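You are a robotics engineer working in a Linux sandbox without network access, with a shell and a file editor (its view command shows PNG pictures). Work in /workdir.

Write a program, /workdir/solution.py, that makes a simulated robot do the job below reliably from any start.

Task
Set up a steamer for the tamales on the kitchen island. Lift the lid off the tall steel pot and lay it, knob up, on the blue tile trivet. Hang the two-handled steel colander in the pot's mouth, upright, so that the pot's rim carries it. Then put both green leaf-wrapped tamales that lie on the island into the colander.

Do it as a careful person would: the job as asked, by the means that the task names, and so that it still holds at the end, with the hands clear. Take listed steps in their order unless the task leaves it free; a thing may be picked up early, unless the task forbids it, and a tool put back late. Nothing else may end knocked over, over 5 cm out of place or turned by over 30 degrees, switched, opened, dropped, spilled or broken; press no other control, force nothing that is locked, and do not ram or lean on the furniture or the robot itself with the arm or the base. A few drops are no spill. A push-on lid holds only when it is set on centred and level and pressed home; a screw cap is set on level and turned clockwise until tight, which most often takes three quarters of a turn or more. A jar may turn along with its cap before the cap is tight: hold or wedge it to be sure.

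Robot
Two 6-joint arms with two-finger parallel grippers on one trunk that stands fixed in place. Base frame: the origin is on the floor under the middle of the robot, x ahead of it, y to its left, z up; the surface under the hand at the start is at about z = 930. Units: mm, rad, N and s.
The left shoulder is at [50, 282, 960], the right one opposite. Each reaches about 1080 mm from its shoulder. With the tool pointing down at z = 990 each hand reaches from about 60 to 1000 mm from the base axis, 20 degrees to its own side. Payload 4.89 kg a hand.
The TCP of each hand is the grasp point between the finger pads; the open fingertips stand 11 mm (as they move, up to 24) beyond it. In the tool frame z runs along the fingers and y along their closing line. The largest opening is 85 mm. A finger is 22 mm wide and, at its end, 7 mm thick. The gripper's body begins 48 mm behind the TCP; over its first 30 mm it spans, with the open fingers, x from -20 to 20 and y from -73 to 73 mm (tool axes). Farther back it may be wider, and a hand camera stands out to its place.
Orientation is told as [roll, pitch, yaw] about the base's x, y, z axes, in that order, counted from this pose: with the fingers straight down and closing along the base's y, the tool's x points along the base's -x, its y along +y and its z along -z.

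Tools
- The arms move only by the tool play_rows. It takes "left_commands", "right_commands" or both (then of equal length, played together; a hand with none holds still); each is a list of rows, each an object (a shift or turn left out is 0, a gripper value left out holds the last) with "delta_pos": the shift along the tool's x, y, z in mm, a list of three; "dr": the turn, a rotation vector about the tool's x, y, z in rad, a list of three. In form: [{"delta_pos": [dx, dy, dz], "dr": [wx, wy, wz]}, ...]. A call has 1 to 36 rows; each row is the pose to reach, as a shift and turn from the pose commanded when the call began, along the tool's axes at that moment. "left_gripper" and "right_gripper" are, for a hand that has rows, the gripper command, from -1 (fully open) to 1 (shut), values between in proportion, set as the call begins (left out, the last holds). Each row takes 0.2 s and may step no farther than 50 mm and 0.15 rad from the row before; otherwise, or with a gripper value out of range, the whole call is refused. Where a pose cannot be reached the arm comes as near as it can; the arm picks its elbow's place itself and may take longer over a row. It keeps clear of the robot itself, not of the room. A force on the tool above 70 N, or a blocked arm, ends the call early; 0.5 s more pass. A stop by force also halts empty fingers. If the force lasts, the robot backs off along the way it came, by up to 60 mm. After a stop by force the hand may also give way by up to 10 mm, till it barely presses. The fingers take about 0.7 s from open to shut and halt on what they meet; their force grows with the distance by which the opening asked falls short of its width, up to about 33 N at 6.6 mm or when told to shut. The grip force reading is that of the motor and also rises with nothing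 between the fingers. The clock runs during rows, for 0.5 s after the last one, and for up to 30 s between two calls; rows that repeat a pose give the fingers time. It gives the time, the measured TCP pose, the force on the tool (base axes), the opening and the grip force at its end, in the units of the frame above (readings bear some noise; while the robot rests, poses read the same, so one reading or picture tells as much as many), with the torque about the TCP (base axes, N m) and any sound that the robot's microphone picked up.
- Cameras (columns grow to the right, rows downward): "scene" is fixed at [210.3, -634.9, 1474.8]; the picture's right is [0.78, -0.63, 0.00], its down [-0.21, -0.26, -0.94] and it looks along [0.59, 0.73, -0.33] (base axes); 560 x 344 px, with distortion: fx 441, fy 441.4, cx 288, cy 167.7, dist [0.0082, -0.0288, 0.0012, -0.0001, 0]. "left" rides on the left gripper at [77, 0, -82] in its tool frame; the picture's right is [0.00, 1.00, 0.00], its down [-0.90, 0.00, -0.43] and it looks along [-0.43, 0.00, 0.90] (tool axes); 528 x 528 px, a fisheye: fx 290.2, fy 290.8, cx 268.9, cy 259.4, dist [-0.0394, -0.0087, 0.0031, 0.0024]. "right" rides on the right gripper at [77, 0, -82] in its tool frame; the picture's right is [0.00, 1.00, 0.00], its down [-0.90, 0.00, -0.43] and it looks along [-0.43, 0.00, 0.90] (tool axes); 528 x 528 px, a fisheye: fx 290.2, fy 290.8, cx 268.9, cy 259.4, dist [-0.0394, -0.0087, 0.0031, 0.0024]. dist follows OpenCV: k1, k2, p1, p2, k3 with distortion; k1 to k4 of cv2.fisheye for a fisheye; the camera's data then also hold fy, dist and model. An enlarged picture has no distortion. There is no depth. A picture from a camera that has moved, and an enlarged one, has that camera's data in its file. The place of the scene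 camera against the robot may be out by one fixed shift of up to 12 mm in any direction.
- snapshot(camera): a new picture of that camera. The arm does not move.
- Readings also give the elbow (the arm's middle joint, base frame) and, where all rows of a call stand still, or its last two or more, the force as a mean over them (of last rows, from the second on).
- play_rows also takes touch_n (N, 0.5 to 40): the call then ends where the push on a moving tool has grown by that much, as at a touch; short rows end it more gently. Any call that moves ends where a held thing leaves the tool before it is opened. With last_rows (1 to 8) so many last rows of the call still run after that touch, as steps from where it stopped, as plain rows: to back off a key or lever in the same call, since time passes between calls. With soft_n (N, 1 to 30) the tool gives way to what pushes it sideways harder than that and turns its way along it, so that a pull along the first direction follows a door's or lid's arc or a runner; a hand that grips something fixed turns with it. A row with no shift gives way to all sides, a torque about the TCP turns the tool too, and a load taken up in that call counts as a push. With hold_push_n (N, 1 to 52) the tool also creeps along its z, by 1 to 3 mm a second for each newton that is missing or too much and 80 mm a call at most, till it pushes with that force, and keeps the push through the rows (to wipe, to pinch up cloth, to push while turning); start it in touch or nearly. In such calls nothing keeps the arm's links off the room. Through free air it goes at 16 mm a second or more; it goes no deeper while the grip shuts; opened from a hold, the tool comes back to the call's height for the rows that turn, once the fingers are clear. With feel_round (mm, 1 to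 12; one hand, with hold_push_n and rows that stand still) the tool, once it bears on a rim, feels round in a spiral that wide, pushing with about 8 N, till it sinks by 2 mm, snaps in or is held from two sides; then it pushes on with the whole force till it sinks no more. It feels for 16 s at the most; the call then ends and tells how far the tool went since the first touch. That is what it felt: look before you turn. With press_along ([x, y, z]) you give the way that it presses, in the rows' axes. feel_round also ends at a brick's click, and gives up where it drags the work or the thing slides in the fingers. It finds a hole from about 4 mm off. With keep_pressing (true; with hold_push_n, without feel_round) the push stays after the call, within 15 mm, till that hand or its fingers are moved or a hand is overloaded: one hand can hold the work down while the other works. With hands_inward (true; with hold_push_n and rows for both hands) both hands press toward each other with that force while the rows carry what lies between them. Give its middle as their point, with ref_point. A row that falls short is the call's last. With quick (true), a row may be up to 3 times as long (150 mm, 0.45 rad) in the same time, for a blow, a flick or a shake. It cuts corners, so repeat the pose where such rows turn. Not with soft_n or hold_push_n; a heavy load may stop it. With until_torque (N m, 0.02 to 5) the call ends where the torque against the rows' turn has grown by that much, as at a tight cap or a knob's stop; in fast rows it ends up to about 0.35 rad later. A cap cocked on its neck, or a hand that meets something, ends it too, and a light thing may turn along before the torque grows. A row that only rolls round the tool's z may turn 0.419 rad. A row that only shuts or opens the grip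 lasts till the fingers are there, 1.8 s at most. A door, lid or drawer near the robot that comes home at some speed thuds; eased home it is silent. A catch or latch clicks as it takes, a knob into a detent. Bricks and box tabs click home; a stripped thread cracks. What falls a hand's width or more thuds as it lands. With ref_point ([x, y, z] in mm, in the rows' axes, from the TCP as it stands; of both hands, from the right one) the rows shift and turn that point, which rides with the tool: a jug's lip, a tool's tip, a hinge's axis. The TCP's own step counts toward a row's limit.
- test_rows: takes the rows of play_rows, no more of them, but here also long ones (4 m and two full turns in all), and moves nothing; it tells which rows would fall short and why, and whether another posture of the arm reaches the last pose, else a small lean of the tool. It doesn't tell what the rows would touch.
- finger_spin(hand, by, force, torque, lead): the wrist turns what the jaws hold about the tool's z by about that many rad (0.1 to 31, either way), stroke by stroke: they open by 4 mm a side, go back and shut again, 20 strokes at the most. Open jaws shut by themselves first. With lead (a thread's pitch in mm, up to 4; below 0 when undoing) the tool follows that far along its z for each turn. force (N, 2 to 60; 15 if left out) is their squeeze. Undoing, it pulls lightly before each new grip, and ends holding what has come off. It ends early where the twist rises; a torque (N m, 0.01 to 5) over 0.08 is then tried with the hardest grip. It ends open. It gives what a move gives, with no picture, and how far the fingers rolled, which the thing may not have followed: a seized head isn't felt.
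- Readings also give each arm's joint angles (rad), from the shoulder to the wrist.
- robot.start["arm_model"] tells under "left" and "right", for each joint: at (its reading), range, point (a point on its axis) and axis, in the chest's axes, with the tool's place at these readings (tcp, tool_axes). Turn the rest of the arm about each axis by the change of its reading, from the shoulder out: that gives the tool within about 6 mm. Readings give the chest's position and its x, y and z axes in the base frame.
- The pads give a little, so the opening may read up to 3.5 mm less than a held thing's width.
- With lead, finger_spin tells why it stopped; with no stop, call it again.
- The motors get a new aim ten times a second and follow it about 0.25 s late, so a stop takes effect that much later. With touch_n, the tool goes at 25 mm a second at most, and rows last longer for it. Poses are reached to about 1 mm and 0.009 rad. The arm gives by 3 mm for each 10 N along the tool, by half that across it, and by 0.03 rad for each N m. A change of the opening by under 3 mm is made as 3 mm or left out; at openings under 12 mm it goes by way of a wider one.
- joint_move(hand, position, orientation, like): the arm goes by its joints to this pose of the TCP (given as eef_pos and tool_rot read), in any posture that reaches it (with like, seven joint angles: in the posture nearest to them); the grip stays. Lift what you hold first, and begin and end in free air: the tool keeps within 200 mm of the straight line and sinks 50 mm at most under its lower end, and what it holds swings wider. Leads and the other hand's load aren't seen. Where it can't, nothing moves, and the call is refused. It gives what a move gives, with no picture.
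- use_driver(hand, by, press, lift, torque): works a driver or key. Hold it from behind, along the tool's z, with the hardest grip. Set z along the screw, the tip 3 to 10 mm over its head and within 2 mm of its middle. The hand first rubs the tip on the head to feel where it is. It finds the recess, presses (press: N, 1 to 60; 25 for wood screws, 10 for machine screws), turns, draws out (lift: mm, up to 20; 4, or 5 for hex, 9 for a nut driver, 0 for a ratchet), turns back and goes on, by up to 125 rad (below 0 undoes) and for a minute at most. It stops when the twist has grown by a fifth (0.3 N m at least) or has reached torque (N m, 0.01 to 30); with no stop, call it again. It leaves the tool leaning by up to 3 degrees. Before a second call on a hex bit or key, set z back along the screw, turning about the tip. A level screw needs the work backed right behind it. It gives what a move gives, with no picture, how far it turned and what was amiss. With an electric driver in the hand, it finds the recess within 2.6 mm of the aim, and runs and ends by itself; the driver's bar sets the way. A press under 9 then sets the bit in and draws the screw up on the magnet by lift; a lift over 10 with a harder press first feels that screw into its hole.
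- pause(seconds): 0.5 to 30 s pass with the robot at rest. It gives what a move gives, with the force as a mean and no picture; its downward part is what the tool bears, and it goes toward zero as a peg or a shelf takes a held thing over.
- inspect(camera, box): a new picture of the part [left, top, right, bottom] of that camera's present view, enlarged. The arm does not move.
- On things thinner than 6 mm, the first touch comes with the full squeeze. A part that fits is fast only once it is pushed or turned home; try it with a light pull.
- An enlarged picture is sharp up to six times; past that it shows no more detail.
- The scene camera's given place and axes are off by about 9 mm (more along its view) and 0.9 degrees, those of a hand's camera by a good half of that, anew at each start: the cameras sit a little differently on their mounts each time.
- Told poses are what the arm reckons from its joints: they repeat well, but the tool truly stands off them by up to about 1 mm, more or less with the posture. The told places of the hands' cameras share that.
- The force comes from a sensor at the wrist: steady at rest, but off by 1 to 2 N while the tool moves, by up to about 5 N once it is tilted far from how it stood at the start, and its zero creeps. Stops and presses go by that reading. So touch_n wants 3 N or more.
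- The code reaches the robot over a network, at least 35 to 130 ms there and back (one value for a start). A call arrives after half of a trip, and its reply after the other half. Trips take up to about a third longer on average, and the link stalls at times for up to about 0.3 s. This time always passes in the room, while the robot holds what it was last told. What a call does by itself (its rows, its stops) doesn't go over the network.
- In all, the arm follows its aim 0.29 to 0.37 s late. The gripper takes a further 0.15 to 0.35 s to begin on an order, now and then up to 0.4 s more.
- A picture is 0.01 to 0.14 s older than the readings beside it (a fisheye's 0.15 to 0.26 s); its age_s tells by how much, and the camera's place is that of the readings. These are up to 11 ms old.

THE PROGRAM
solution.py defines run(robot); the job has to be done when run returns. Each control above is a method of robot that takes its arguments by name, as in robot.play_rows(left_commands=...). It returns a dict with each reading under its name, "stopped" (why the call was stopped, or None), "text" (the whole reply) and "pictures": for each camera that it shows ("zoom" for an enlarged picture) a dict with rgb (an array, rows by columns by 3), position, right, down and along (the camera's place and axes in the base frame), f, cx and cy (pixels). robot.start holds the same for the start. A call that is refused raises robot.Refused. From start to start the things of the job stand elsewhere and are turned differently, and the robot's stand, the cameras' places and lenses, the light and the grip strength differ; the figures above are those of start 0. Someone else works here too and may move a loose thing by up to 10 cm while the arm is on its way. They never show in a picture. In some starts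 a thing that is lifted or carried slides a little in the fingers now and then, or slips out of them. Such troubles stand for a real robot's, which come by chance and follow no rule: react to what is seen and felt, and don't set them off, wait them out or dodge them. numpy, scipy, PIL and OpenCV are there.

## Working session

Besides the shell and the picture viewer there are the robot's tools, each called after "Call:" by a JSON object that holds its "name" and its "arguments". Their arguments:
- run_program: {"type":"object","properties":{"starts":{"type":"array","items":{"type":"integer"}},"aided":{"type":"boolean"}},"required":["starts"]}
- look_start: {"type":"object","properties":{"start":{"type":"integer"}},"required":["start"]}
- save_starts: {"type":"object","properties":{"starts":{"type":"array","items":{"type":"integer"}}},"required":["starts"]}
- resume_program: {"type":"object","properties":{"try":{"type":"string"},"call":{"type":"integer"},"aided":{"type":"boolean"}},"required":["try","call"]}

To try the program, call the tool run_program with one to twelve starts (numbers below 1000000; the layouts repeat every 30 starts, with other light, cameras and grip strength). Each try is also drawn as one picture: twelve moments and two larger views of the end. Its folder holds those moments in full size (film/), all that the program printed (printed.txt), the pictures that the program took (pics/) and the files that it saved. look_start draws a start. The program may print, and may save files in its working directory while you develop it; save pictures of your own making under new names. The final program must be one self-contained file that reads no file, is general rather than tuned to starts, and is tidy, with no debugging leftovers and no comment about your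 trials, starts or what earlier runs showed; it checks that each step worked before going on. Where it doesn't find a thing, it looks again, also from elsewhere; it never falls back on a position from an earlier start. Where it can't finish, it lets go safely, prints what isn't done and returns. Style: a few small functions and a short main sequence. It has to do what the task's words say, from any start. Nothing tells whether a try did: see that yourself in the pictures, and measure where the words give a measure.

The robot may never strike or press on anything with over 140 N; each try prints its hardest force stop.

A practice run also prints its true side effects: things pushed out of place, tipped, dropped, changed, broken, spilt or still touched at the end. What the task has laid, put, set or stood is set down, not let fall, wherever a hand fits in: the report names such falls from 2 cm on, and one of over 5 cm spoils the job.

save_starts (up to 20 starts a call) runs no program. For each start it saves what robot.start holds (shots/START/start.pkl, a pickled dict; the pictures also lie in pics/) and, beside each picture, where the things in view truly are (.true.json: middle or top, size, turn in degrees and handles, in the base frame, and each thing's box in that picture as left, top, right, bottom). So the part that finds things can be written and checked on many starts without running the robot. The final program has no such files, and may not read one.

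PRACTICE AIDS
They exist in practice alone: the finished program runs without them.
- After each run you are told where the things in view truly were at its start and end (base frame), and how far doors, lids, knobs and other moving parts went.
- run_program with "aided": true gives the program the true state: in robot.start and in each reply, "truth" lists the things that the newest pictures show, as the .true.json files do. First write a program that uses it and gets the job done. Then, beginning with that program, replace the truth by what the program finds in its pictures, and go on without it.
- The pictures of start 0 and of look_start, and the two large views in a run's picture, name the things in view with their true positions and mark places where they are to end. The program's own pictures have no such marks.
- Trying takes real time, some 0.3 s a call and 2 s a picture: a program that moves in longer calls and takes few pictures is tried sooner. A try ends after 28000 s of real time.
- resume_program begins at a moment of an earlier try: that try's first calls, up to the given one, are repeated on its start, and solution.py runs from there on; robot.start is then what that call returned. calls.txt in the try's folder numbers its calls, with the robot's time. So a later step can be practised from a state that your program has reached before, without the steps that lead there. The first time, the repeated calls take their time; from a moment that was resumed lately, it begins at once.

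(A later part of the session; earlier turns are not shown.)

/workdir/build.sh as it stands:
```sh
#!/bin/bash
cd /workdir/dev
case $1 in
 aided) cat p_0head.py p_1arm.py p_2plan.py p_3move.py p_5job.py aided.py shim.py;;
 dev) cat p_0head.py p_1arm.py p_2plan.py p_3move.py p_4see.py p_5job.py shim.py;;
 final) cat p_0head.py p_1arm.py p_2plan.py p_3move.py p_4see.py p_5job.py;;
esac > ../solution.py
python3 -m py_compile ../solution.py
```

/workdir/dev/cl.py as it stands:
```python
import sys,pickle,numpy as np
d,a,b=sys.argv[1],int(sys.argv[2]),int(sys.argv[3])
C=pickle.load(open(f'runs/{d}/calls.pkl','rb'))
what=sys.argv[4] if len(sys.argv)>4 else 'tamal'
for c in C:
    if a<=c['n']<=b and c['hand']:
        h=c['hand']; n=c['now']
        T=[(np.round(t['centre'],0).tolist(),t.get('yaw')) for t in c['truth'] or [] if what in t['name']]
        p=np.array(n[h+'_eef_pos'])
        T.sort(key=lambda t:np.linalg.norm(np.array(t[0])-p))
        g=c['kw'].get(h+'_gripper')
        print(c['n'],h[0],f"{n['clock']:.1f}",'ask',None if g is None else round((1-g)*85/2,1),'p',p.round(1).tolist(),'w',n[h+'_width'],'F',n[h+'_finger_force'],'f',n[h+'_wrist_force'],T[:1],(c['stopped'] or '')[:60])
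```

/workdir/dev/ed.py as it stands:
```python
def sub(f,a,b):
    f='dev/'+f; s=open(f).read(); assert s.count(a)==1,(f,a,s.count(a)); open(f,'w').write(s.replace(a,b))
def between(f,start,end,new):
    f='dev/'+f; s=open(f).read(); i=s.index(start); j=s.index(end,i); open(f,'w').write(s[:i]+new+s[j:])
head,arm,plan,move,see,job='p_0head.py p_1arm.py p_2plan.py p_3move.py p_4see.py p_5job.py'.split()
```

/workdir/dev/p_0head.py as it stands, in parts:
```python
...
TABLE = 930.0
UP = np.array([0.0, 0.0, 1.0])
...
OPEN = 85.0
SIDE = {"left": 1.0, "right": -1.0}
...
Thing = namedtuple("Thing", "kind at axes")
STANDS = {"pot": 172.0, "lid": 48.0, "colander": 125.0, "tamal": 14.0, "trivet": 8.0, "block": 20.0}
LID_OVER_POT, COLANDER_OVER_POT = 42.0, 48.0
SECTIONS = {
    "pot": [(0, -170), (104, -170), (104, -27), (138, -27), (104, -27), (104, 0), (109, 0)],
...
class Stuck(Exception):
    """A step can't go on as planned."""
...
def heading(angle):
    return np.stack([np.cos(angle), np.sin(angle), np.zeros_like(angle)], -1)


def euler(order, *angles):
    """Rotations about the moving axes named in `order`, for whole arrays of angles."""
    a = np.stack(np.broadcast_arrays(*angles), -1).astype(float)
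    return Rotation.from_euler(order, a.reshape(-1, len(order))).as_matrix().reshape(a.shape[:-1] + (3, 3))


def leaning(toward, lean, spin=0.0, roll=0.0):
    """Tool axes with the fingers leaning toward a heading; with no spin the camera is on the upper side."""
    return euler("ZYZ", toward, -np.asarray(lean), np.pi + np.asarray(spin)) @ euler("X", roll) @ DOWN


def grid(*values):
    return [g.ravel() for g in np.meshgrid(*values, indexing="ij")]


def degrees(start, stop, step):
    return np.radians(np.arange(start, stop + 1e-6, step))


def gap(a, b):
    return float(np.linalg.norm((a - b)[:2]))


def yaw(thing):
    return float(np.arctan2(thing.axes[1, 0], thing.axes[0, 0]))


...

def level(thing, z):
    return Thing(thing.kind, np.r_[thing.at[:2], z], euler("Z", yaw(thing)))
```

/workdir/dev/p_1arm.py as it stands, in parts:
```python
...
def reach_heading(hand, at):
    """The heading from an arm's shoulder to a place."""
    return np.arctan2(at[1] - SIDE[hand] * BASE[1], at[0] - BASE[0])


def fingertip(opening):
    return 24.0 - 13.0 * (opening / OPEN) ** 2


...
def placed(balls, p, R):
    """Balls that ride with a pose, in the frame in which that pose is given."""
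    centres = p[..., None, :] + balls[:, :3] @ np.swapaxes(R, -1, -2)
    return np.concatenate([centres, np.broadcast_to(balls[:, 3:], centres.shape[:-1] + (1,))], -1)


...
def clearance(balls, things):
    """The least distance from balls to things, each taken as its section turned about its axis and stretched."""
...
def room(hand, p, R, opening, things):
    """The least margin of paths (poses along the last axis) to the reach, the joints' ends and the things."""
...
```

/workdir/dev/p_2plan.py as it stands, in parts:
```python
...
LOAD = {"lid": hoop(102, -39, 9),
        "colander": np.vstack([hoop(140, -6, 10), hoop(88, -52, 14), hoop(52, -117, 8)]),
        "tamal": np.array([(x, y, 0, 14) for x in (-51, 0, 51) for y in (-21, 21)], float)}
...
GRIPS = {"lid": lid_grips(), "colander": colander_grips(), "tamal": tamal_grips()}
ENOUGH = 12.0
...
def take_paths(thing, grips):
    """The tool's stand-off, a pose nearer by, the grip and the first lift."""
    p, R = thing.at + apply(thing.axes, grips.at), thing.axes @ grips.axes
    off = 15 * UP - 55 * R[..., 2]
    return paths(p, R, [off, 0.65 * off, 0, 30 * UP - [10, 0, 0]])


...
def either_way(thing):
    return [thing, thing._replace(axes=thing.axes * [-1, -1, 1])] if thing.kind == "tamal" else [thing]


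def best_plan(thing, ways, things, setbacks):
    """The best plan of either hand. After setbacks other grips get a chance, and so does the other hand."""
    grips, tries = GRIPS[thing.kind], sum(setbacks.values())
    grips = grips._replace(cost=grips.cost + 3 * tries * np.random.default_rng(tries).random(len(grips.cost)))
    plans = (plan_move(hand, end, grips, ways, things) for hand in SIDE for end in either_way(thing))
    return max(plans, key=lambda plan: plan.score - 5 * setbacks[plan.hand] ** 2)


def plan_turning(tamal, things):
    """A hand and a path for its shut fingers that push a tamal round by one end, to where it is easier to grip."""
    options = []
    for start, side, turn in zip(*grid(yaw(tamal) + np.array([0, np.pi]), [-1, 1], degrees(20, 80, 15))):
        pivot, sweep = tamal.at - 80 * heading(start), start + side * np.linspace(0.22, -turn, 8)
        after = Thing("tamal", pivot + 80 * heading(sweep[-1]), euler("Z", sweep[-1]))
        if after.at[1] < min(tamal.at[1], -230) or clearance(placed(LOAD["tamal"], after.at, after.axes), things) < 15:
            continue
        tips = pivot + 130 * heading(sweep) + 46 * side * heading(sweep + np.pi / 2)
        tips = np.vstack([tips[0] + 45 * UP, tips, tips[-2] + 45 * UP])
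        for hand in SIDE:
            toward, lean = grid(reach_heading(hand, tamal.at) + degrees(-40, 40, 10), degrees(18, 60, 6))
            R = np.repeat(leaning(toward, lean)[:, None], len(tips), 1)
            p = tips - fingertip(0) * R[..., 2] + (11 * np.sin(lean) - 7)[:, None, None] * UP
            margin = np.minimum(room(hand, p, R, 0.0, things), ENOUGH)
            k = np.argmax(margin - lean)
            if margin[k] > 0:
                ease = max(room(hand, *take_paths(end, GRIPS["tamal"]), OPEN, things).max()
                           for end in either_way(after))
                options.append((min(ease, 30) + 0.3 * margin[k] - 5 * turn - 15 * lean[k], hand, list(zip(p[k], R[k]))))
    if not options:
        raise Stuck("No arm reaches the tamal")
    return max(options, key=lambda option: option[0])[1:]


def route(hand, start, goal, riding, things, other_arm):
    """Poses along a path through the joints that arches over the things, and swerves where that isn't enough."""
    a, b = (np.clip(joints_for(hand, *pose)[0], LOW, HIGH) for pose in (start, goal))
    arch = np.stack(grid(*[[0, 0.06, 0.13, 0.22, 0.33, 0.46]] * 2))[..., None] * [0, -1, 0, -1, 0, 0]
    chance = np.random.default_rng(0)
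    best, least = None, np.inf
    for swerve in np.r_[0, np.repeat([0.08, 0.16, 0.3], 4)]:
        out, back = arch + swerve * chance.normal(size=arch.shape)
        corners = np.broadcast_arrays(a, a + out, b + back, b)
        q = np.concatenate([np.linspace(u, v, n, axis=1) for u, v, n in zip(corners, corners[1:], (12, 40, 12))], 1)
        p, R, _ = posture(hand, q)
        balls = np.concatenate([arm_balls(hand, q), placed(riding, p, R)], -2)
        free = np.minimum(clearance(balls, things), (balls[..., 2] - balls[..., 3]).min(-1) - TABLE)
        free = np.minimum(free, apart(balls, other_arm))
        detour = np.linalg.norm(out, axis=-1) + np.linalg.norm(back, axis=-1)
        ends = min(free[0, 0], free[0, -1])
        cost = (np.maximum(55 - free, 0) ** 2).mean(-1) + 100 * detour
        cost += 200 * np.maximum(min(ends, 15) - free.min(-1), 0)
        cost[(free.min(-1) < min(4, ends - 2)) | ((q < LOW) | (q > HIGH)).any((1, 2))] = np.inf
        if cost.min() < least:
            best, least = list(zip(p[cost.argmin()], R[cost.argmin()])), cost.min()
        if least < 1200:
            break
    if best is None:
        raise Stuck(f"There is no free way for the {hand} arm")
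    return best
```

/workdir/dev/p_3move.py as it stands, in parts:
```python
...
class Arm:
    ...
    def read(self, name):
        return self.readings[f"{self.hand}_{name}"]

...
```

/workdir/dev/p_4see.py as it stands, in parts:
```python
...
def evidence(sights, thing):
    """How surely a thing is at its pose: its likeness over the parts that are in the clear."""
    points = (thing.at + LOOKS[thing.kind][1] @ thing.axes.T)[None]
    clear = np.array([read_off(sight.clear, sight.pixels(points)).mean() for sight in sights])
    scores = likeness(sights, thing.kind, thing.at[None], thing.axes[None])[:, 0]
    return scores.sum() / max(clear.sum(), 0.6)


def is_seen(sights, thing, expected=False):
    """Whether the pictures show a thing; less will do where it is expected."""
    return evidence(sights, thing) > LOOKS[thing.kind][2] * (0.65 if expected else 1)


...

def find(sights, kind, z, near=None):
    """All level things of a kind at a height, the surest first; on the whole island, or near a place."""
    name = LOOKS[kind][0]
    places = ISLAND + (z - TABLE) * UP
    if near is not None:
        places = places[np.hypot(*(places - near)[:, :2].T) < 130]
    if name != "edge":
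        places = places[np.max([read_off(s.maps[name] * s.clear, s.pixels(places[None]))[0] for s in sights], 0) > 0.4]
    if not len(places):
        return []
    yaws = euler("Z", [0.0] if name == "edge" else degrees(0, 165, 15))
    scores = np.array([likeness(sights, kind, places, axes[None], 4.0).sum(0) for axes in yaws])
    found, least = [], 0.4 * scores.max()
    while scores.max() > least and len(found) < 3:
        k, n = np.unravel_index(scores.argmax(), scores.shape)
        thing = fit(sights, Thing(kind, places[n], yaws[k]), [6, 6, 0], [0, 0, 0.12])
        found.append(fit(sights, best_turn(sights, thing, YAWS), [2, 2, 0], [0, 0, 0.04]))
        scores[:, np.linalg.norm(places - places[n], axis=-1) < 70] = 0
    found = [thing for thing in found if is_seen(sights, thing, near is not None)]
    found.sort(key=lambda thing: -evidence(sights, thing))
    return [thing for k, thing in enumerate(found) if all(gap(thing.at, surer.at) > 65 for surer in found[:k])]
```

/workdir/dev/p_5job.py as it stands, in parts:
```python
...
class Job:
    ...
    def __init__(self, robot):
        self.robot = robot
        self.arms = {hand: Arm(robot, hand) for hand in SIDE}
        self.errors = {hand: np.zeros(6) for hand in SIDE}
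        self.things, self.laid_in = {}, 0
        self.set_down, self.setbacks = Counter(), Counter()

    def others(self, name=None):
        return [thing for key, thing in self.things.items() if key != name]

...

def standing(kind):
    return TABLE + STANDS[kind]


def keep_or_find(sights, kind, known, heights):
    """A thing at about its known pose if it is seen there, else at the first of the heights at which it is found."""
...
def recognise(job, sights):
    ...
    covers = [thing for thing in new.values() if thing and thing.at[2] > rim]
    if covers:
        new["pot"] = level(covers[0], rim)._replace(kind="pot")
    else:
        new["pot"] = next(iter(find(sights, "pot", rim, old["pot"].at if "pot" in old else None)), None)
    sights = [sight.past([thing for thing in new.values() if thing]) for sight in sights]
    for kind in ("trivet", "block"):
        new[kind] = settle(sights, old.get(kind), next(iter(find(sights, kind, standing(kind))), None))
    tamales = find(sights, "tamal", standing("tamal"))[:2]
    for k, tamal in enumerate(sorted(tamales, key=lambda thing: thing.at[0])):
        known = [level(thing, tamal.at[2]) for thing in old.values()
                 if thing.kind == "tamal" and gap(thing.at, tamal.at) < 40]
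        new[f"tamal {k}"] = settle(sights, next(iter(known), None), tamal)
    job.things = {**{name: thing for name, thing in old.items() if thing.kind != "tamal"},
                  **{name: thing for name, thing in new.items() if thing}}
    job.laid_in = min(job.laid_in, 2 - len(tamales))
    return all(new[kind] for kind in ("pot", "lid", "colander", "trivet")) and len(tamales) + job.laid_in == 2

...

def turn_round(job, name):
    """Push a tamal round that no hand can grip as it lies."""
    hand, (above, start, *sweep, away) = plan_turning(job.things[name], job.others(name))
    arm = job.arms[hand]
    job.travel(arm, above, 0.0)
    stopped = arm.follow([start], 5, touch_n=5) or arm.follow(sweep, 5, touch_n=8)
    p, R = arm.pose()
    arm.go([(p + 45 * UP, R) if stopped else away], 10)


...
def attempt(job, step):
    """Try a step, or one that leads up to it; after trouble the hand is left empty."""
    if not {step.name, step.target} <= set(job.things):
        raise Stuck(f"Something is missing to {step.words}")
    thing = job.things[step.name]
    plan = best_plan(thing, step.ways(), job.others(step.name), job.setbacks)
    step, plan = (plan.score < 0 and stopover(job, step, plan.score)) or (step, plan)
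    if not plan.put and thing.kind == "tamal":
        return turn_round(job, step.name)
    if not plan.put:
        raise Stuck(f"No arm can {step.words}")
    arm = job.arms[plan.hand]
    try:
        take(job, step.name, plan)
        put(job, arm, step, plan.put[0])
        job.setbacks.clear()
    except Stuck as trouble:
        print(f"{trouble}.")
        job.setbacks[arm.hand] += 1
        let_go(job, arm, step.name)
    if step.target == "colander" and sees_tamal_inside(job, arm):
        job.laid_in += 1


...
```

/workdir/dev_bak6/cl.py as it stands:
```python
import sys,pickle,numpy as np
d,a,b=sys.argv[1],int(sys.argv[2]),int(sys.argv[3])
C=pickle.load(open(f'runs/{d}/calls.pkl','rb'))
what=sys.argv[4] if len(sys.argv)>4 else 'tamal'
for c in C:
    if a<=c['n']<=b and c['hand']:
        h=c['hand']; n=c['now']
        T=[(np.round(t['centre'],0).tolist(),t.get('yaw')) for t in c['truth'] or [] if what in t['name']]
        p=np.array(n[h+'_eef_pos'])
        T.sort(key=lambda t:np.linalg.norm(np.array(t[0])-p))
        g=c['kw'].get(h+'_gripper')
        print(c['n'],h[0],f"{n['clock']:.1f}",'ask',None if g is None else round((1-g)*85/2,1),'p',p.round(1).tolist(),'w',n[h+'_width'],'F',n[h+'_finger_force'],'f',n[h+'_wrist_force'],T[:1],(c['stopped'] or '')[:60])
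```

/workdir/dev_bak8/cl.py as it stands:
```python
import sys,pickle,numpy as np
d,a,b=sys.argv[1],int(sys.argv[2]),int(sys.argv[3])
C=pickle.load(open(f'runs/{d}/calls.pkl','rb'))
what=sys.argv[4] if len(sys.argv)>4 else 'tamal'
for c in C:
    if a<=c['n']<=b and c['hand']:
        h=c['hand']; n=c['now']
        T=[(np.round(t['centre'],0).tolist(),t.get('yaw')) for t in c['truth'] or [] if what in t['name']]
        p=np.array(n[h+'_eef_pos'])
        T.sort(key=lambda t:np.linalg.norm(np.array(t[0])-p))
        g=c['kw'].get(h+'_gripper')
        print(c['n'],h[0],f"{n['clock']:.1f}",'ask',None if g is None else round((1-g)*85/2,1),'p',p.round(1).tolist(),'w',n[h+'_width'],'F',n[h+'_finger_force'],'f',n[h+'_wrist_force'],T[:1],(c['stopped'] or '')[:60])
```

```bash
cd /workdir; python3 - <<'E'
exec(open('dev/ed.py').read())
sub(job,'''def standing(kind):
    return TABLE + STANDS[kind]


''','')
sub(head,'''def level(thing, z):''','''def standing(kind):
    return TABLE + STANDS[kind]


def level(thing, z):''')
sub(head,'''LID_OVER_POT, COLANDER_OVER_POT = 42.0, 48.0
''','''LID_OVER_POT, COLANDER_OVER_POT, ON_EDGE = 42.0, 48.0, TABLE + 35
''')
between(plan,'def plan_turning','def route','''def turning(tamal):
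    """Paths for the fingertips that push a tamal round by one end, each with its outcome and its cost."""
    for start, side, turn in zip(*grid(yaw(tamal) + np.array([0, np.pi]), [-1, 1], degrees(20, 80, 15))):
        pivot, sweep = tamal.at - 80 * heading(start), start + side * np.linspace(0.22, -turn, 8)
        after = Thing("tamal", pivot + 80 * heading(sweep[-1]), euler("Z", sweep[-1]))
        yield pivot + 130 * heading(sweep) + 46 * side * heading(sweep + np.pi / 2) - 7 * UP, after, 5 * turn


def tipping(tamal):
    """The same for laying a tamal flat that stands on its edge."""
    for across in heading(yaw(tamal) + np.array([-0.5, 0.5]) * np.pi):
        after = level(tamal._replace(at=tamal.at + 50 * across), standing("tamal"))
        yield tamal.at + np.linspace(-85, 30, 8)[:, None] * across + 10 * UP, after, 0.0


def plan_push(tamal, pushes, things):
    """A hand and a path for its shut fingers: the push that leaves a tamal easiest to grip, away from the edges."""
    options = []
    for tips, after, cost in pushes:
        outward = (after.at[:2] < np.minimum(tamal.at[:2], [450, -230])).any()
        if outward or clearance(placed(LOAD["tamal"], after.at, after.axes), things) < 15:
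            continue
        tips = np.vstack([tips[0] + 45 * UP, tips, tips[-2] + 45 * UP])
        for hand in SIDE:
            toward, lean = grid(reach_heading(hand, tamal.at) + degrees(-40, 40, 10), degrees(18, 60, 6))
            R = np.repeat(leaning(toward, lean)[:, None], len(tips), 1)
            p = tips - fingertip(0) * R[..., 2] + 11 * np.sin(lean)[:, None, None] * UP
            margin = np.minimum(room(hand, p, R, 0.0, things), ENOUGH)
            k = np.argmax(margin - lean)
            if margin[k] > 0:
                ease = max(room(hand, *take_paths(end, GRIPS["tamal"]), OPEN, things).max()
                           for end in either_way(after))
                options.append((min(ease, 30) + 0.3 * margin[k] - cost - 15 * lean[k], hand, list(zip(p[k], R[k]))))
    if not options:
        raise Stuck("No arm reaches the tamal")
    return max(options, key=lambda option: option[0])[1:]


''')
sub(see,'''    found = [thing for thing in found if is_seen(sights, thing, near is not None)]
    found.sort(key=lambda thing: -evidence(sights, thing))
    return [thing for k, thing in enumerate(found) if all(gap(thing.at, surer.at) > 65 for surer in found[:k])]
''','''    return surest(sights, [thing for thing in found if is_seen(sights, thing, near is not None)])
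''')
sub(see,'''def find(sights''','''def surest(sights, things):
    """The surest first, and only one for each place; in doubt the lower one."""
    things = sorted(things, key=lambda thing: 0.002 * thing.at[2] - evidence(sights, thing))
    return [thing for k, thing in enumerate(things) if all(gap(thing.at, surer.at) > 65 for surer in things[:k])]


def find(sights''')
sub(job,'''        self.things, self.laid_in = {}, 0
''','''        self.things, self.laid_in, self.upset = {}, 0, False
''')
sub(job,'''    tamales = find(sights, "tamal", standing("tamal"))[:2]
''','''    heights = [standing("tamal"), ON_EDGE] if job.upset else [standing("tamal")]
    tamales = surest(sights, [tamal for z in heights for tamal in find(sights, "tamal", z)])[:2]
''')
sub(job,'''def turn_round(job, name):
    """Push a tamal round that no hand can grip as it lies."""
    hand, (above, start, *sweep, away) = plan_turning(job.things[name], job.others(name))
''','''def push(job, name, pushes):
    """Push a tamal that no hand can grip as it is."""
    tamal = job.things[name]
    hand, (above, start, *sweep, away) = plan_push(tamal, pushes(tamal), job.others(name))
''')
sub(job,'''    thing = job.things[step.name]
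    plan = best_plan(thing, step.ways()''','''    thing = job.things[step.name]
    if thing.kind == "tamal" and thing.at[2] == ON_EDGE:
        job.upset = False
        return push(job, step.name, tipping)
    plan = best_plan(thing, step.ways()''')
sub(job,"return turn_round(job, step.name)","return push(job, step.name, turning)")
sub(job,'''        job.setbacks[arm.hand] += 1
''','''        job.setbacks[arm.hand] += 1
        job.upset |= thing.kind == "tamal"
''')
E
cat dev/mk.sh; grep CAL runs/068_start103/trace.txt; sed -n 126,130p runs/068_start103/calls.txt | cut -c1-150
cat > dev/x5.py <<'E'


def get_bearings(job):
    import re
    for h,(a,b) in zip(SIDE,CALS): job.errors[h]=np.r_[np.array(a.split(),float),np.radians(np.array(b.split(),float))]
    job.laid_in,job.upset=1,True
    job.things={"colander":Thing("colander",np.array([850,158,1150.]),euler("Z",np.radians(48))),"pot":Thing("pot",np.array([850,158,1102.]),np.eye(3)),
      "trivet":Thing("trivet",np.array([837,445,938.]),np.eye(3)),"lid":Thing("lid",np.array([835,446,982.]),np.eye(3))}
E
python3 - <<'E'
import re
c=re.findall(r'CAL \[(.*?)\] \[(.*?)\]',open('/workdir/runs/068_start103/trace.txt').read())
open('/workdir/dev/x5.py','a').write(f'\n\nCALS={c}\n')
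E
cd dev; cat p_0head.py p_1arm.py p_2plan.py p_3move.py p_4see.py p_5job.py x5.py shim.py > ../solution.py; python3 -m py_compile ../solution.py
```

```text
cd /workdir/dev; (cat p_0head.py p_1arm.py p_2plan.py p_3move.py; sed -n '1,/def snap/p' p_5job.py | head -n -1; sed -n '1,/^def run/p' many.py | head -n -1; echo "$2"; cat $1) > ../solution.py; python3 -m py_compile ../solution.py
  [6] CAL [-1.9  4.2 -3.9] [0.28 0.21 0.18]
  [12] CAL [-4.9  4.5 -5.3] [-0.25 -0.08 -0.33]
126 244.1 s pause
127 244.1 s snapshot
128 252.4 s play_rows
129 254.9 s play_rows
130 255.9 s pause
```

Call:
{"name": "resume_program", "arguments": {"try": "068_start103", "call": 126, "aided": true}}

```text
start 103: the program ran to its end; ended at 344 s after 48 calls; force stops 0; side effects: none; picture: runs/069_start103/film.png
truly, at the start (base frame, mm): stock pot lid middle [850.0, 158.0, 1123.0], turned 178.0 degrees; tile trivet middle [837.0, 445.0, 934.0], turned 133.0 degrees; colander middle [513.0, 209.0, 992.0], turned 90.0 degrees; stock pot middle [850.0, 158.0, 1016.0], turned 178.0 degrees; leaf-wrapped tamal middle [552.0, -155.0, 944.0], turned 2.0 degrees; leaf-wrapped tamal middle [740.0, -188.0, 944.0], turned 12.0 degrees
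truly, at the end (base frame, mm): stock pot lid middle [835.0, 446.0, 965.0], turned -143.0 degrees; tile trivet middle [837.0, 445.0, 934.0], turned 133.0 degrees; colander middle [850.0, 158.0, 1087.0], turned 48.0 degrees; stock pot middle [850.0, 158.0, 1016.0], turned 178.0 degrees; leaf-wrapped tamal middle [850.0, 158.0, 1079.0], turned 7.0 degrees; leaf-wrapped tamal middle [851.0, 159.0, 1107.0], turned 20.0 degrees
```

```bash
cd /workdir; sed -e 's/| lid.*block[^|]*//' -e 's/colander\[[^|]*//' runs/069_start103/trace.txt | cut -c1-200; python3 dev/cl.py 069_start103 1 14 | cut -c1-200; echo; python3 dev/cl.py 068_start100 108 165 | cut -c1-190 | grep -v "ask 85"; grep -v SURVEY runs/068_start100/trace.txt | cut -c1-150 | tail -28 | head -18
```

```text
  [6] SURVEY True in=1 | pot[852, 160, 1102] t0 e[2, 2, 0] 0.15 | trivet[837, 445, 938] t0 e[0, 0, 0] 0.02 | tamal[653, -168, 965] t0 e[-4, 5, 1] 0.46
  [15] SURVEY True in=1 | pot[853, 160, 1102] t0  0.16 | trivet[837, 445, 938] t0  0.01 | tamal[652, -212, 944] t0  0.58
  [15] PLAN tamal left 11.3 [ 852.  159. 1109.]
  [19] CLOSE tamal[655, -214, 944] t0 
  [22] CLOSE tamal[655, -215, 944] t0 
  [25] CLOSE tamal[655, -215, 944] t0 
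  [35] LOAD tamal[854, 160, 1188] t0 e[2, 0, 1] -> 
    [37] stop stopped in row 18 (left hand): the force on the tool changed by as much as was asked; the 
  [42] INSIDE True
  [48] SURVEY True in=2 | pot[853, 160, 1102] t0 e[3, 2, 0] 0.23 | trivet[837, 445, 938] t0 e[0, 0, 0] 0.00 
  cpu 7
1 l 252.3 ask 85.0 p [522.0, 367.8, 1395.2] w 85.0 F 0.1 f [-1.3, -1.2, -1.3] [([850.0, 158.0, 1079.0], 7.0)] 
2 l 254.6 ask 85.0 p [479.8, 400.0, 1399.7] w 85.0 F 0.0 f [-0.7, -1.4, -1.3] [([850.0, 158.0, 1079.0], 7.0)] 
7 l 261.8 ask 0.0 p [662.5, -76.2, 1046.3] w 0.0 F 33.5 f [-1.3, -0.7, 0.0] [([657.0, -173.0, 964.0], -5.0)] 
8 l 264.5 ask None p [662.0, -74.6, 1001.9] w 0.0 F 33.7 f [-0.2, -0.8, 0.5] [([657.0, -173.0, 964.0], -5.0)] 
9 l 270.0 ask None p [648.5, -190.6, 1000.4] w 0.0 F 34.0 f [-1.3, -0.3, 0.0] [] 
10 l 271.7 ask None p [650.2, -173.8, 1046.7] w 0.0 F 33.8 f [-1.0, -0.7, -0.4] [] 
11 l 276.3 ask 85.0 p [481.7, 399.1, 1402.1] w 85.0 F 0.0 f [-1.2, -2.2, -1.4] [] 

110 r 205.6 ask None p [1018.9, -283.2, 948.2] w 85.2 F 0.0 f [-0.3, -0.6, 0.1] [([1022.0, -283.0, 944.0], 0.0)] 
114 r 212.4 ask 61.5 p [1018.5, -283.5, 950.4] w 66.0 F 13.0 f [0.2, -0.7, -2.0] [([1023.0, -283.0, 944.0], 6.0)] 
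115 r 213.9 ask 61.5 p [1018.6, -283.3, 950.8] w 66.0 F 13.1 f [0.1, -0.8, -1.9] [([1023.0, -283.0, 944.0], 6.0)] 
116 r 214.8 ask None p [1018.6, -283.3, 950.8] w 66.0 F 12.5 f [0.3, -0.7, -2.0] [([1023.0, -283.0, 944.0], 6.0)] 
117 r 216.2 ask None p [1009.1, -283.0, 980.0] w 65.2 F 11.8 f [0.1, -0.4, -1.9] [([1013.0, -283.0, 956.0], 8.0)] 
118 r 223.9 ask None p [570.7, -13.5, 1059.0] w 60.5 F 0.0 f [-0.2, -0.5, 0.7] [([532.0, -23.0, 944.0], 148.0)] stopped in row 35 (right hand): the held thing left the tool
120 r 227.3 ask 80.0 p [570.6, -13.4, 1059.4] w 80.5 F 0.2 f [-1.3, 0.0, 1.3] [([532.0, -23.0, 944.0], 148.0)] 
121 r 228.2 ask None p [570.6, -13.4, 1059.4] w 80.5 F 0.0 f [-1.2, 0.0, 1.2] [([532.0, -23.0, 944.0], 148.0)] 
122 r 229.8 ask None p [588.0, -24.2, 1115.5] w 80.5 F 0.1 f [-1.3, -0.5, 1.0] [([532.0, -23.0, 944.0], 148.0)] 
131 l 246.1 ask None p [513.6, -9.1, 989.4] w 84.8 F 0.1 f [1.9, -0.1, 0.7] [([532.0, -23.0, 944.0], 148.0)] 
134 l 250.5 ask None p [529.8, -21.3, 949.5] w 84.8 F 0.0 f [2.2, 0.2, 1.2] [([532.0, -23.0, 944.0], 148.0)] 
138 l 257.1 ask 61.5 p [530.1, -21.4, 951.2] w 65.5 F 11.7 f [1.8, 0.4, -0.9] [([533.0, -24.0, 944.0], 141.0)] 
139 l 258.6 ask 61.5 p [530.2, -21.5, 951.6] w 65.5 F 11.9 f [1.8, 0.4, -1.1] [([533.0, -24.0, 945.0], 141.0)] 
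140 l 259.4 ask None p [530.2, -21.5, 951.5] w 65.5 F 11.1 f [1.5, 0.6, -1.0] [([533.0, -24.0, 945.0], 141.0)] 
141 l 260.9 ask None p [519.0, -21.6, 980.0] w 67.2 F 1.2 f [2.9, 0.0, -1.5] [([521.0, -23.0, 967.0], 140.0)] 
143 l 264.2 ask None p [531.2, -22.6, 999.8] w 65.2 F 11.3 f [1.7, -0.1, -0.8] [([533.0, -25.0, 986.0], 141.0)] 
148 l 267.9 ask None p [531.7, -22.2, 1000.2] w 65.2 F 10.6 f [2.6, -0.4, -1.0] [([534.0, -24.0, 986.0], 131.0)] 
149 l 270.8 ask None p [531.5, -22.0, 957.4] w 65.2 F 11.4 f [2.5, -0.7, 1.2] [([533.0, -24.0, 944.0], 130.0)] stopped in row 11 (left hand): the force on the tool changed
150 l 272.6 ask 80.0 p [531.5, -22.0, 957.4] w 80.0 F 0.0 f [2.2, -0.1, 1.0] [([533.0, -24.0, 944.0], 130.0)] 
151 l 273.5 ask None p [531.5, -22.0, 957.4] w 80.0 F 0.0 f [2.1, -0.2, 1.0] [([533.0, -24.0, 944.0], 130.0)] 
152 l 275.4 ask None p [501.7, 3.3, 1013.1] w 80.0 F 0.1 f [2.9, -0.3, 0.9] [([533.0, -24.0, 944.0], 130.0)] 
163 l 292.5 ask None p [520.5, -4.1, 989.8] w 84.8 F 0.0 f [2.7, 0.4, 0.3] [([533.0, -24.0, 944.0], 130.0)] 
  [77] CLOSE tamal[526, -313, 944] t0 e[1, 0, 0]
  [80] CLOSE tamal[527, -314, 944] t0 e[2, -1, 0]
  [90] LOAD tamal[865, 71, 1191] t1 e[1, 0, 2] -> colander[920, 70, 1150] t0 e[1, 0, 0]
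    [92] stop stopped in row 25 (left hand): the force on the tool changed by as much as was asked; the 
  [97] INSIDE True
  [103] PLAN tamal right -1.4 [ 918.   70. 1109.]
  [103] PLAN tamal right 5.0 [602.  -1. 949.]
  [106] CLOSE tamal[1021, -283, 944] t0 e[-1, 0, 0]
  [109] CLOSE tamal[1021, -283, 944] t0 e[-1, 0, 0]
  [112] CLOSE tamal[1021, -284, 944] t0 e[-1, -1, 0]
    [118] stop stopped in row 35 (right hand): the held thing left the tool; the commanded pose is now th
The right arm did not get there: stopped in row 35 (right hand): the held thing left the tool; the commanded pose is now the measured one.
  [127] PLAN tamal left 4.7 [ 917.   75. 1110.]
  [130] CLOSE tamal[531, -24, 944] t0 e[-1, -1, 0]
  [133] CLOSE tamal[532, -24, 944] t0 e[0, -1, 0]
  [136] CLOSE tamal[534, -25, 944] t0 e[2, -2, 0]
The tamal is not in the left hand.
  [147] LOAD tamal[534, -25, 994] t0 e[1, 0, 8]
```

```bash
cd /workdir; ./build.sh dev
```

```text
(no output)
```

Call:
{"name": "run_program", "arguments": {"starts": [103,92,94,96,99,102,105,106,109,120,127,134], "aided": true}}

```text
start 103: the program ran to its end; ended at 431 s after 235 calls; force stops 0; side effects: none; picture: runs/070_start103/film.png
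truly, at the start (base frame, mm): stock pot lid middle [850.0, 158.0, 1123.0], turned 178.0 degrees; tile trivet middle [837.0, 445.0, 934.0], turned 133.0 degrees; colander middle [513.0, 209.0, 992.0], turned 90.0 degrees; stock pot middle [850.0, 158.0, 1016.0], turned 178.0 degrees; leaf-wrapped tamal middle [552.0, -155.0, 944.0], turned 2.0 degrees; leaf-wrapped tamal middle [740.0, -188.0, 944.0], turned 12.0 degrees
truly, at the end (base frame, mm): stock pot lid middle [834.0, 445.0, 965.0], turned -177.0 degrees; tile trivet middle [837.0, 445.0, 934.0], turned 133.0 degrees; colander middle [850.0, 158.0, 1087.0], turned 48.0 degrees; stock pot middle [850.0, 158.0, 1016.0], turned 178.0 degrees; leaf-wrapped tamal middle [849.0, 159.0, 1079.0], turned 7.0 degrees; leaf-wrapped tamal middle [853.0, 157.0, 1107.0], turned -21.0 degrees
The left arm did not get there: stopped in row 4 (left hand): the held thing left the tool; the commanded pose is now the measured one.
The left arm did not get there: stopped in row 4 (left hand): the held thing left the tool; the commanded pose is now the measured one.
The tamal is not where it was.

start 92: the program ran to its end; ended at 231 s after 132 calls; force stops 0; side effects: none; picture: runs/070_start92/film.png
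truly, at the start (base frame, mm): stock pot lid middle [878.0, -12.0, 1123.0], turned 108.0 degrees; tile trivet middle [806.0, 311.0, 934.0], turned 115.0 degrees; colander middle [516.0, 24.0, 992.0], turned 13.0 degrees; stock pot middle [878.0, -12.0, 1016.0], turned 108.0 degrees; leaf-wrapped tamal middle [546.0, -298.0, 944.0], turned 100.0 degrees; leaf-wrapped tamal middle [788.0, -363.0, 944.0], turned -5.0 degrees; block of cheese middle [530.0, 294.0, 950.0]
truly, at the end (base frame, mm): stock pot lid middle [804.0, 311.0, 965.0], turned 93.0 degrees; tile trivet middle [806.0, 311.0, 934.0], turned 115.0 degrees; colander middle [877.0, -12.0, 1087.0], turned 60.0 degrees; stock pot middle [878.0, -12.0, 1016.0], turned 108.0 degrees; leaf-wrapped tamal middle [879.0, -12.0, 1079.0], turned 142.0 degrees; leaf-wrapped tamal middle [873.0, -14.0, 1107.0], turned 36.0 degrees

start 94: the program ran to its end; ended at 352 s after 200 calls; force stops 0; side effects: none; picture: runs/070_start94/film.png
truly, at the start (base frame, mm): stock pot lid middle [916.0, 86.0, 1123.0], turned 172.0 degrees; tile trivet middle [937.0, 350.0, 934.0], turned -111.0 degrees; colander middle [573.0, 45.0, 992.0], turned 176.0 degrees; stock pot middle [916.0, 86.0, 1016.0], turned 172.0 degrees; leaf-wrapped tamal middle [493.0, -282.0, 944.0], turned 56.0 degrees; leaf-wrapped tamal middle [936.0, -262.0, 944.0], turned 1.0 degrees; block of cheese middle [530.0, 273.0, 950.0]
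truly, at the end (base frame, mm): stock pot lid middle [936.0, 352.0, 965.0], turned 168.0 degrees; tile trivet middle [937.0, 350.0, 934.0], turned -111.0 degrees; colander middle [918.0, 92.0, 1088.0], turned 88.0 degrees; stock pot middle [917.0, 87.0, 1016.0], turned 172.0 degrees; leaf-wrapped tamal middle [928.0, 86.0, 1078.0], turned 144.0 degrees; leaf-wrapped tamal middle [928.0, 86.0, 1107.0], turned -20.0 degrees
The colander is not where it was.

start 96: the program ran to its end; ended at 276 s after 157 calls; force stops 0; side effects: none; picture: runs/070_start96/film.png
truly, at the start (base frame, mm): stock pot lid middle [963.0, -39.0, 1123.0], turned 91.0 degrees; tile trivet middle [992.0, 328.0, 934.0], turned 91.0 degrees; colander middle [710.0, 92.0, 992.0], turned -92.0 degrees; stock pot middle [963.0, -39.0, 1016.0], turned 91.0 degrees; leaf-wrapped tamal middle [786.0, -207.0, 944.0], turned 91.0 degrees; leaf-wrapped tamal middle [1006.0, -262.0, 944.0], turned -135.0 degrees
truly, at the end (base frame, mm): stock pot lid middle [988.0, 328.0, 965.0], turned 86.0 degrees; tile trivet middle [992.0, 328.0, 934.0], turned 91.0 degrees; colander middle [964.0, -42.0, 1087.0], turned -71.0 degrees; stock pot middle [963.0, -40.0, 1016.0], turned 91.0 degrees; leaf-wrapped tamal middle [960.0, -46.0, 1107.0], turned 22.0 degrees; leaf-wrapped tamal middle [965.0, -41.0, 1079.0], turned -159.0 degrees
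The right arm did not get there: stopped in row 4 (right hand): the held thing left the tool; the commanded pose is now the measured one.

start 99: the program ran to its end; ended at 260 s after 134 calls; force stops 0; side effects: none; picture: runs/070_start99/film.png
truly, at the start (base frame, mm): stock pot lid middle [940.0, 73.0, 1123.0], turned 164.0 degrees; tile trivet middle [769.0, 438.0, 934.0], turned -19.0 degrees; colander middle [536.0, 93.0, 992.0], turned 89.0 degrees; stock pot middle [940.0, 73.0, 1016.0], turned 164.0 degrees; leaf-wrapped tamal middle [692.0, -199.0, 944.0], turned -27.0 degrees; leaf-wrapped tamal middle [870.0, -197.0, 944.0], turned -57.0 degrees
truly, at the end (base frame, mm): stock pot lid middle [767.0, 438.0, 965.0], turned 141.0 degrees; tile trivet middle [769.0, 438.0, 934.0], turned -19.0 degrees; colander middle [934.0, 73.0, 1087.0], turned 42.0 degrees; stock pot middle [939.0, 73.0, 1016.0], turned 164.0 degrees; leaf-wrapped tamal middle [941.0, 73.0, 1078.0], turned 9.0 degrees; leaf-wrapped tamal middle [938.0, 72.0, 1106.0], turned -38.0 degrees

start 102: the program ran to its end; ended at 260 s after 134 calls; force stops 0; side effects: leaf-wrapped tamal was let fall 3 cm into its place; picture: runs/070_start102/film.png
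truly, at the start (base frame, mm): stock pot lid middle [1005.0, 82.0, 1123.0], turned -178.0 degrees; tile trivet middle [850.0, 365.0, 934.0], turned 90.0 degrees; colander middle [552.0, 83.0, 992.0], turned 110.0 degrees; stock pot middle [1005.0, 82.0, 1016.0], turned -178.0 degrees; leaf-wrapped tamal middle [619.0, -166.0, 944.0], turned 168.0 degrees; leaf-wrapped tamal middle [856.0, -204.0, 944.0], turned 145.0 degrees
truly, at the end (base frame, mm): stock pot lid middle [847.0, 366.0, 965.0], turned 155.0 degrees; tile trivet middle [850.0, 365.0, 934.0], turned 90.0 degrees; colander middle [1009.0, 83.0, 1088.0], turned 72.0 degrees; stock pot middle [1007.0, 84.0, 1016.0], turned -179.0 degrees; leaf-wrapped tamal middle [1021.0, 85.0, 1077.0], turned -172.0 degrees; leaf-wrapped tamal middle [1000.0, 86.0, 1100.0], turned 140.0 degrees

start 105: the program ran to its end; ended at 256 s after 134 calls; force stops 0; side effects: none; picture: runs/070_start105/film.png
truly, at the start (base frame, mm): stock pot lid middle [965.0, 15.0, 1123.0], turned -8.0 degrees; tile trivet middle [677.0, 239.0, 934.0], turned 83.0 degrees; colander middle [490.0, -27.0, 992.0], turned -92.0 degrees; stock pot middle [965.0, 15.0, 1016.0], turned -8.0 degrees; leaf-wrapped tamal middle [430.0, -347.0, 944.0], turned 3.0 degrees; leaf-wrapped tamal middle [992.0, -348.0, 944.0], turned -125.0 degrees; block of cheese middle [530.0, 237.0, 950.0]
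truly, at the end (base frame, mm): stock pot lid middle [674.0, 237.0, 965.0], turned 42.0 degrees; tile trivet middle [677.0, 239.0, 934.0], turned 83.0 degrees; colander middle [967.0, 16.0, 1087.0], turned -130.0 degrees; stock pot middle [965.0, 15.0, 1016.0], turned -8.0 degrees; leaf-wrapped tamal middle [979.0, 14.0, 1077.0], turned -10.0 degrees; leaf-wrapped tamal middle [958.0, 10.0, 1100.0], turned -143.0 degrees

start 106: the program ran to its end; ended at 267 s after 151 calls; force stops 0; side effects: none; picture: runs/070_start106/film.png
truly, at the start (base frame, mm): stock pot lid middle [871.0, 66.0, 1123.0], turned 80.0 degrees; tile trivet middle [800.0, 387.0, 934.0], turned 90.0 degrees; colander middle [499.0, 80.0, 992.0], turned 100.0 degrees; stock pot middle [871.0, 66.0, 1016.0], turned 80.0 degrees; leaf-wrapped tamal middle [504.0, -175.0, 944.0], turned -82.0 degrees; leaf-wrapped tamal middle [942.0, -223.0, 944.0], turned 25.0 degrees
truly, at the end (base frame, mm): stock pot lid middle [800.0, 389.0, 965.0], turned 137.0 degrees; tile trivet middle [800.0, 387.0, 934.0], turned 90.0 degrees; colander middle [871.0, 67.0, 1087.0], turned 166.0 degrees; stock pot middle [871.0, 66.0, 1016.0], turned 80.0 degrees; leaf-wrapped tamal middle [870.0, 73.0, 1079.0], turned -36.0 degrees; leaf-wrapped tamal middle [876.0, 62.0, 1106.0], turned 37.0 degrees
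The tamal is not where it was.

start 109: the program ran to its end; ended at 301 s after 163 calls; force stops 0; side effects: none; picture: runs/070_start109/film.png
truly, at the start (base frame, mm): stock pot lid middle [958.0, 82.0, 1123.0], turned -83.0 degrees; tile trivet middle [914.0, 368.0, 934.0], turned -169.0 degrees; colander middle [550.0, 35.0, 992.0], turned -99.0 degrees; stock pot middle [958.0, 82.0, 1016.0], turned -83.0 degrees; leaf-wrapped tamal middle [777.0, -178.0, 944.0], turned 176.0 degrees; leaf-wrapped tamal middle [960.0, -362.0, 944.0], turned -143.0 degrees
truly, at the end (base frame, mm): stock pot lid middle [911.0, 369.0, 965.0], turned -94.0 degrees; tile trivet middle [914.0, 368.0, 934.0], turned -169.0 degrees; colander middle [956.0, 83.0, 1087.0], turned -131.0 degrees; stock pot middle [958.0, 83.0, 1016.0], turned -83.0 degrees; leaf-wrapped tamal middle [951.0, 80.0, 1079.0], turned -174.0 degrees; leaf-wrapped tamal middle [954.0, 85.0, 1107.0], turned -22.0 degrees

start 120: the program ran to its end; ended at 301 s after 186 calls; force stops 0; side effects: none; picture: runs/070_start120/film.png
truly, at the start (base frame, mm): stock pot lid middle [935.0, 117.0, 1123.0], turned 151.0 degrees; tile trivet middle [959.0, 465.0, 934.0], turned -104.0 degrees; colander middle [567.0, 242.0, 992.0], turned -93.0 degrees; stock pot middle [935.0, 117.0, 1016.0], turned 151.0 degrees; leaf-wrapped tamal middle [688.0, -66.0, 944.0], turned -102.0 degrees; leaf-wrapped tamal middle [963.0, -205.0, 944.0], turned 55.0 degrees
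truly, at the end (base frame, mm): stock pot lid middle [953.0, 464.0, 965.0], turned 153.0 degrees; tile trivet middle [959.0, 465.0, 934.0], turned -104.0 degrees; colander middle [936.0, 116.0, 1087.0], turned -169.0 degrees; stock pot middle [935.0, 117.0, 1016.0], turned 151.0 degrees; leaf-wrapped tamal middle [937.0, 114.0, 1079.0], turned -24.0 degrees; leaf-wrapped tamal middle [934.0, 115.0, 1107.0], turned 162.0 degrees
The tamal is not in the left hand.

start 127: the program ran to its end; ended at 277 s after 150 calls; force stops 0; side effects: none; picture: runs/070_start127/film.png
truly, at the start (base frame, mm): stock pot lid middle [799.0, 100.0, 1123.0], turned 90.0 degrees; tile trivet middle [918.0, 402.0, 934.0], turned -162.0 degrees; colander middle [501.0, 153.0, 992.0], turned 95.0 degrees; stock pot middle [799.0, 100.0, 1016.0], turned 90.0 degrees; leaf-wrapped tamal middle [437.0, -180.0, 944.0], turned 68.0 degrees; leaf-wrapped tamal middle [995.0, 18.0, 944.0], turned 45.0 degrees; block of cheese middle [499.0, 420.0, 950.0]
truly, at the end (base frame, mm): stock pot lid middle [915.0, 401.0, 965.0], turned 127.0 degrees; tile trivet middle [918.0, 402.0, 934.0], turned -162.0 degrees; colander middle [799.0, 101.0, 1087.0], turned 59.0 degrees; stock pot middle [799.0, 100.0, 1016.0], turned 90.0 degrees; leaf-wrapped tamal middle [799.0, 100.0, 1079.0], turned 129.0 degrees; leaf-wrapped tamal middle [804.0, 101.0, 1107.0], turned 37.0 degrees

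start 134: the program ran to its end; ended at 257 s after 143 calls; force stops 0; side effects: none; picture: runs/070_start134/film.png
truly, at the start (base frame, mm): stock pot lid middle [906.0, 41.0, 1123.0], turned 175.0 degrees; tile trivet middle [827.0, 385.0, 934.0], turned 51.0 degrees; colander middle [511.0, 20.0, 992.0], turned 90.0 degrees; stock pot middle [906.0, 41.0, 1016.0], turned 175.0 degrees; leaf-wrapped tamal middle [646.0, -232.0, 944.0], turned 139.0 degrees; leaf-wrapped tamal middle [1018.0, -167.0, 944.0], turned -57.0 degrees; block of cheese middle [481.0, 320.0, 950.0]
truly, at the end (base frame, mm): stock pot lid middle [824.0, 382.0, 965.0], turned 159.0 degrees; tile trivet middle [827.0, 385.0, 934.0], turned 51.0 degrees; colander middle [907.0, 41.0, 1087.0], turned 57.0 degrees; stock pot middle [906.0, 41.0, 1016.0], turned 175.0 degrees; leaf-wrapped tamal middle [908.0, 42.0, 1079.0], turned 143.0 degrees; leaf-wrapped tamal middle [903.0, 40.0, 1107.0], turned 9.0 degrees
```

```bash
cd /workdir; grep -E "PLAN|LOAD" runs/070_start102/trace.txt | cut -c1-130; python3 dev/cl.py 070_start102 86 128 | cut -c1-175 | grep -E "p \[(8[89]|9|10)[0-9.]*, -?[0-9.]+, 1[12]"; echo; sed -e 's/| lid.*block[^|]*//' -e 's/colander\[[^|]*//'  runs/070_start103/trace.txt | grep -E "SURVEY|The|PLAN" | cut -c1-130 | tail -14
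```

```text
  [16] PLAN lid left 6.8 [844. 370. 993.]
  [33] LOAD lid[847, 364, 1036] t0 e[0, -1, 7] -> trivet[847, 365, 938] t0 e[-3, 0, 0]
  [43] PLAN colander left -5.2 [ 902.  103. 1122.]
  [60] LOAD colander[978, 87, 1260] t13 e[-4, 2, 3] -> pot[1006, 85, 1102] t0 e[1, 3, 0]
  [70] PLAN tamal left -32.0 [1014.   88. 1106.]
  [90] LOAD tamal[962, 88, 1189] t23 e[0, 0, 1] -> colander[1008, 86, 1150] t0 e[-1, 3, 0]
  [103] PLAN tamal left -2.6 [1005.   90. 1110.]
  [122] LOAD tamal[972, 98, 1189] t1 e[-3, 2, 2] -> colander[1009, 86, 1150] t0 e[0, 3, 0]
86 l 173.7 ask None p [958.3, 88.3, 1192.9] w 65.5 F 14.2 f [-1.8, -1.0, -0.1] [([962.0, 87.0, 1188.0], -174.0)] 
91 l 178.1 ask None p [963.9, 86.2, 1191.4] w 65.5 F 14.0 f [-1.8, -1.0, 0.2] [([968.0, 85.0, 1186.0], -174.0)] 
92 l 182.4 ask None p [1004.3, 87.1, 1113.0] w 65.5 F 14.5 f [-2.1, -1.1, -0.3] [([1008.0, 86.0, 1108.0], -174.0)] 
93 l 184.4 ask 80.0 p [1004.2, 87.0, 1113.0] w 79.9 F 0.1 f [-1.9, -0.9, 1.7] [([1021.0, 85.0, 1077.0], -172.0)] 
94 l 185.3 ask None p [1004.2, 87.0, 1113.1] w 79.9 F 0.0 f [-1.6, -0.9, 2.0] [([1021.0, 85.0, 1077.0], -172.0)] 
95 l 187.3 ask None p [955.0, 94.4, 1162.3] w 79.9 F 0.1 f [-1.1, -0.8, 1.1] [([1021.0, 85.0, 1077.0], -172.0)] 
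118 l 236.2 ask None p [967.6, 99.6, 1194.6] w 65.3 F 14.0 f [-1.5, -0.8, 0.2] [([975.0, 96.0, 1188.0], 158.0)] 
123 l 241.8 ask None p [970.2, 107.7, 1193.5] w 65.3 F 14.3 f [-1.7, -0.6, -0.4] [([978.0, 103.0, 1187.0], 143.0)] 
124 l 246.6 ask None p [1003.9, 88.3, 1109.7] w 64.8 F 14.8 f [-2.1, -0.2, 1.2] [([1010.0, 85.0, 1103.0], 141.0)] stopped in row 20 (left hand): the force on the tool changed
125 l 248.6 ask 80.0 p [1003.9, 88.2, 1109.7] w 80.9 F 0.6 f [-2.1, -0.8, 1.6] [([1003.0, 84.0, 1101.0], 140.0)] 
126 l 249.5 ask None p [1003.9, 88.3, 1109.8] w 80.9 F 0.3 f [-2.1, -0.6, 1.2] [([1003.0, 84.0, 1101.0], 140.0)] 
127 l 251.5 ask None p [959.2, 105.4, 1160.8] w 80.9 F 0.0 f [-1.6, -0.8, 0.9] [([1000.0, 86.0, 1100.0], 140.0)] 

  [98] SURVEY True in=0 | tamal[533, -123, 944] t0 e[2, 11, 0] 0.47 | tamal[739, -186, 944] t0 e[-1, 2, 0] 0.53
  [98] PLAN tamal left 10.9 [ 849.  160. 1083.]
The left arm did not get there: stopped in row 4 (left hand): the held thing left the tool; the commanded pose is now the measured
  [126] SURVEY True in=0 | tamal[533, -123, 944] t0 e[2, 11, 0] 0.45 | tamal[731, -180, 944] t0 e[-2, 3, 0] 0.56
  [126] PLAN tamal left 9.6 [ 850.  160. 1083.]
The tamal is not where it was.
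  [142] SURVEY True in=0 | tamal[531, -134, 944] t0 e[0, 0, 0] 0.59 | tamal[731, -180, 944] t0 e[-2, 3, 0] 0.57
  [142] PLAN tamal right -10.4 [ 849.  159. 1083.]
  [142] PLAN tamal right 9.3 [580. 100. 948.]
  [171] SURVEY True in=0 | tamal[531, -134, 944] t0 e[0, 0, 0] 0.62 | tamal[580, 101, 944] t0 e[2, 0, 0] 0.64
  [171] PLAN tamal left 11.0 [ 849.  160. 1083.]
  [204] SURVEY True in=1 | tamal[580, 101, 944] t0 e[2, 0, 0] 0.63
  [204] PLAN tamal left 10.6 [ 852.  160. 1109.]
  [235] SURVEY True in=2 
```

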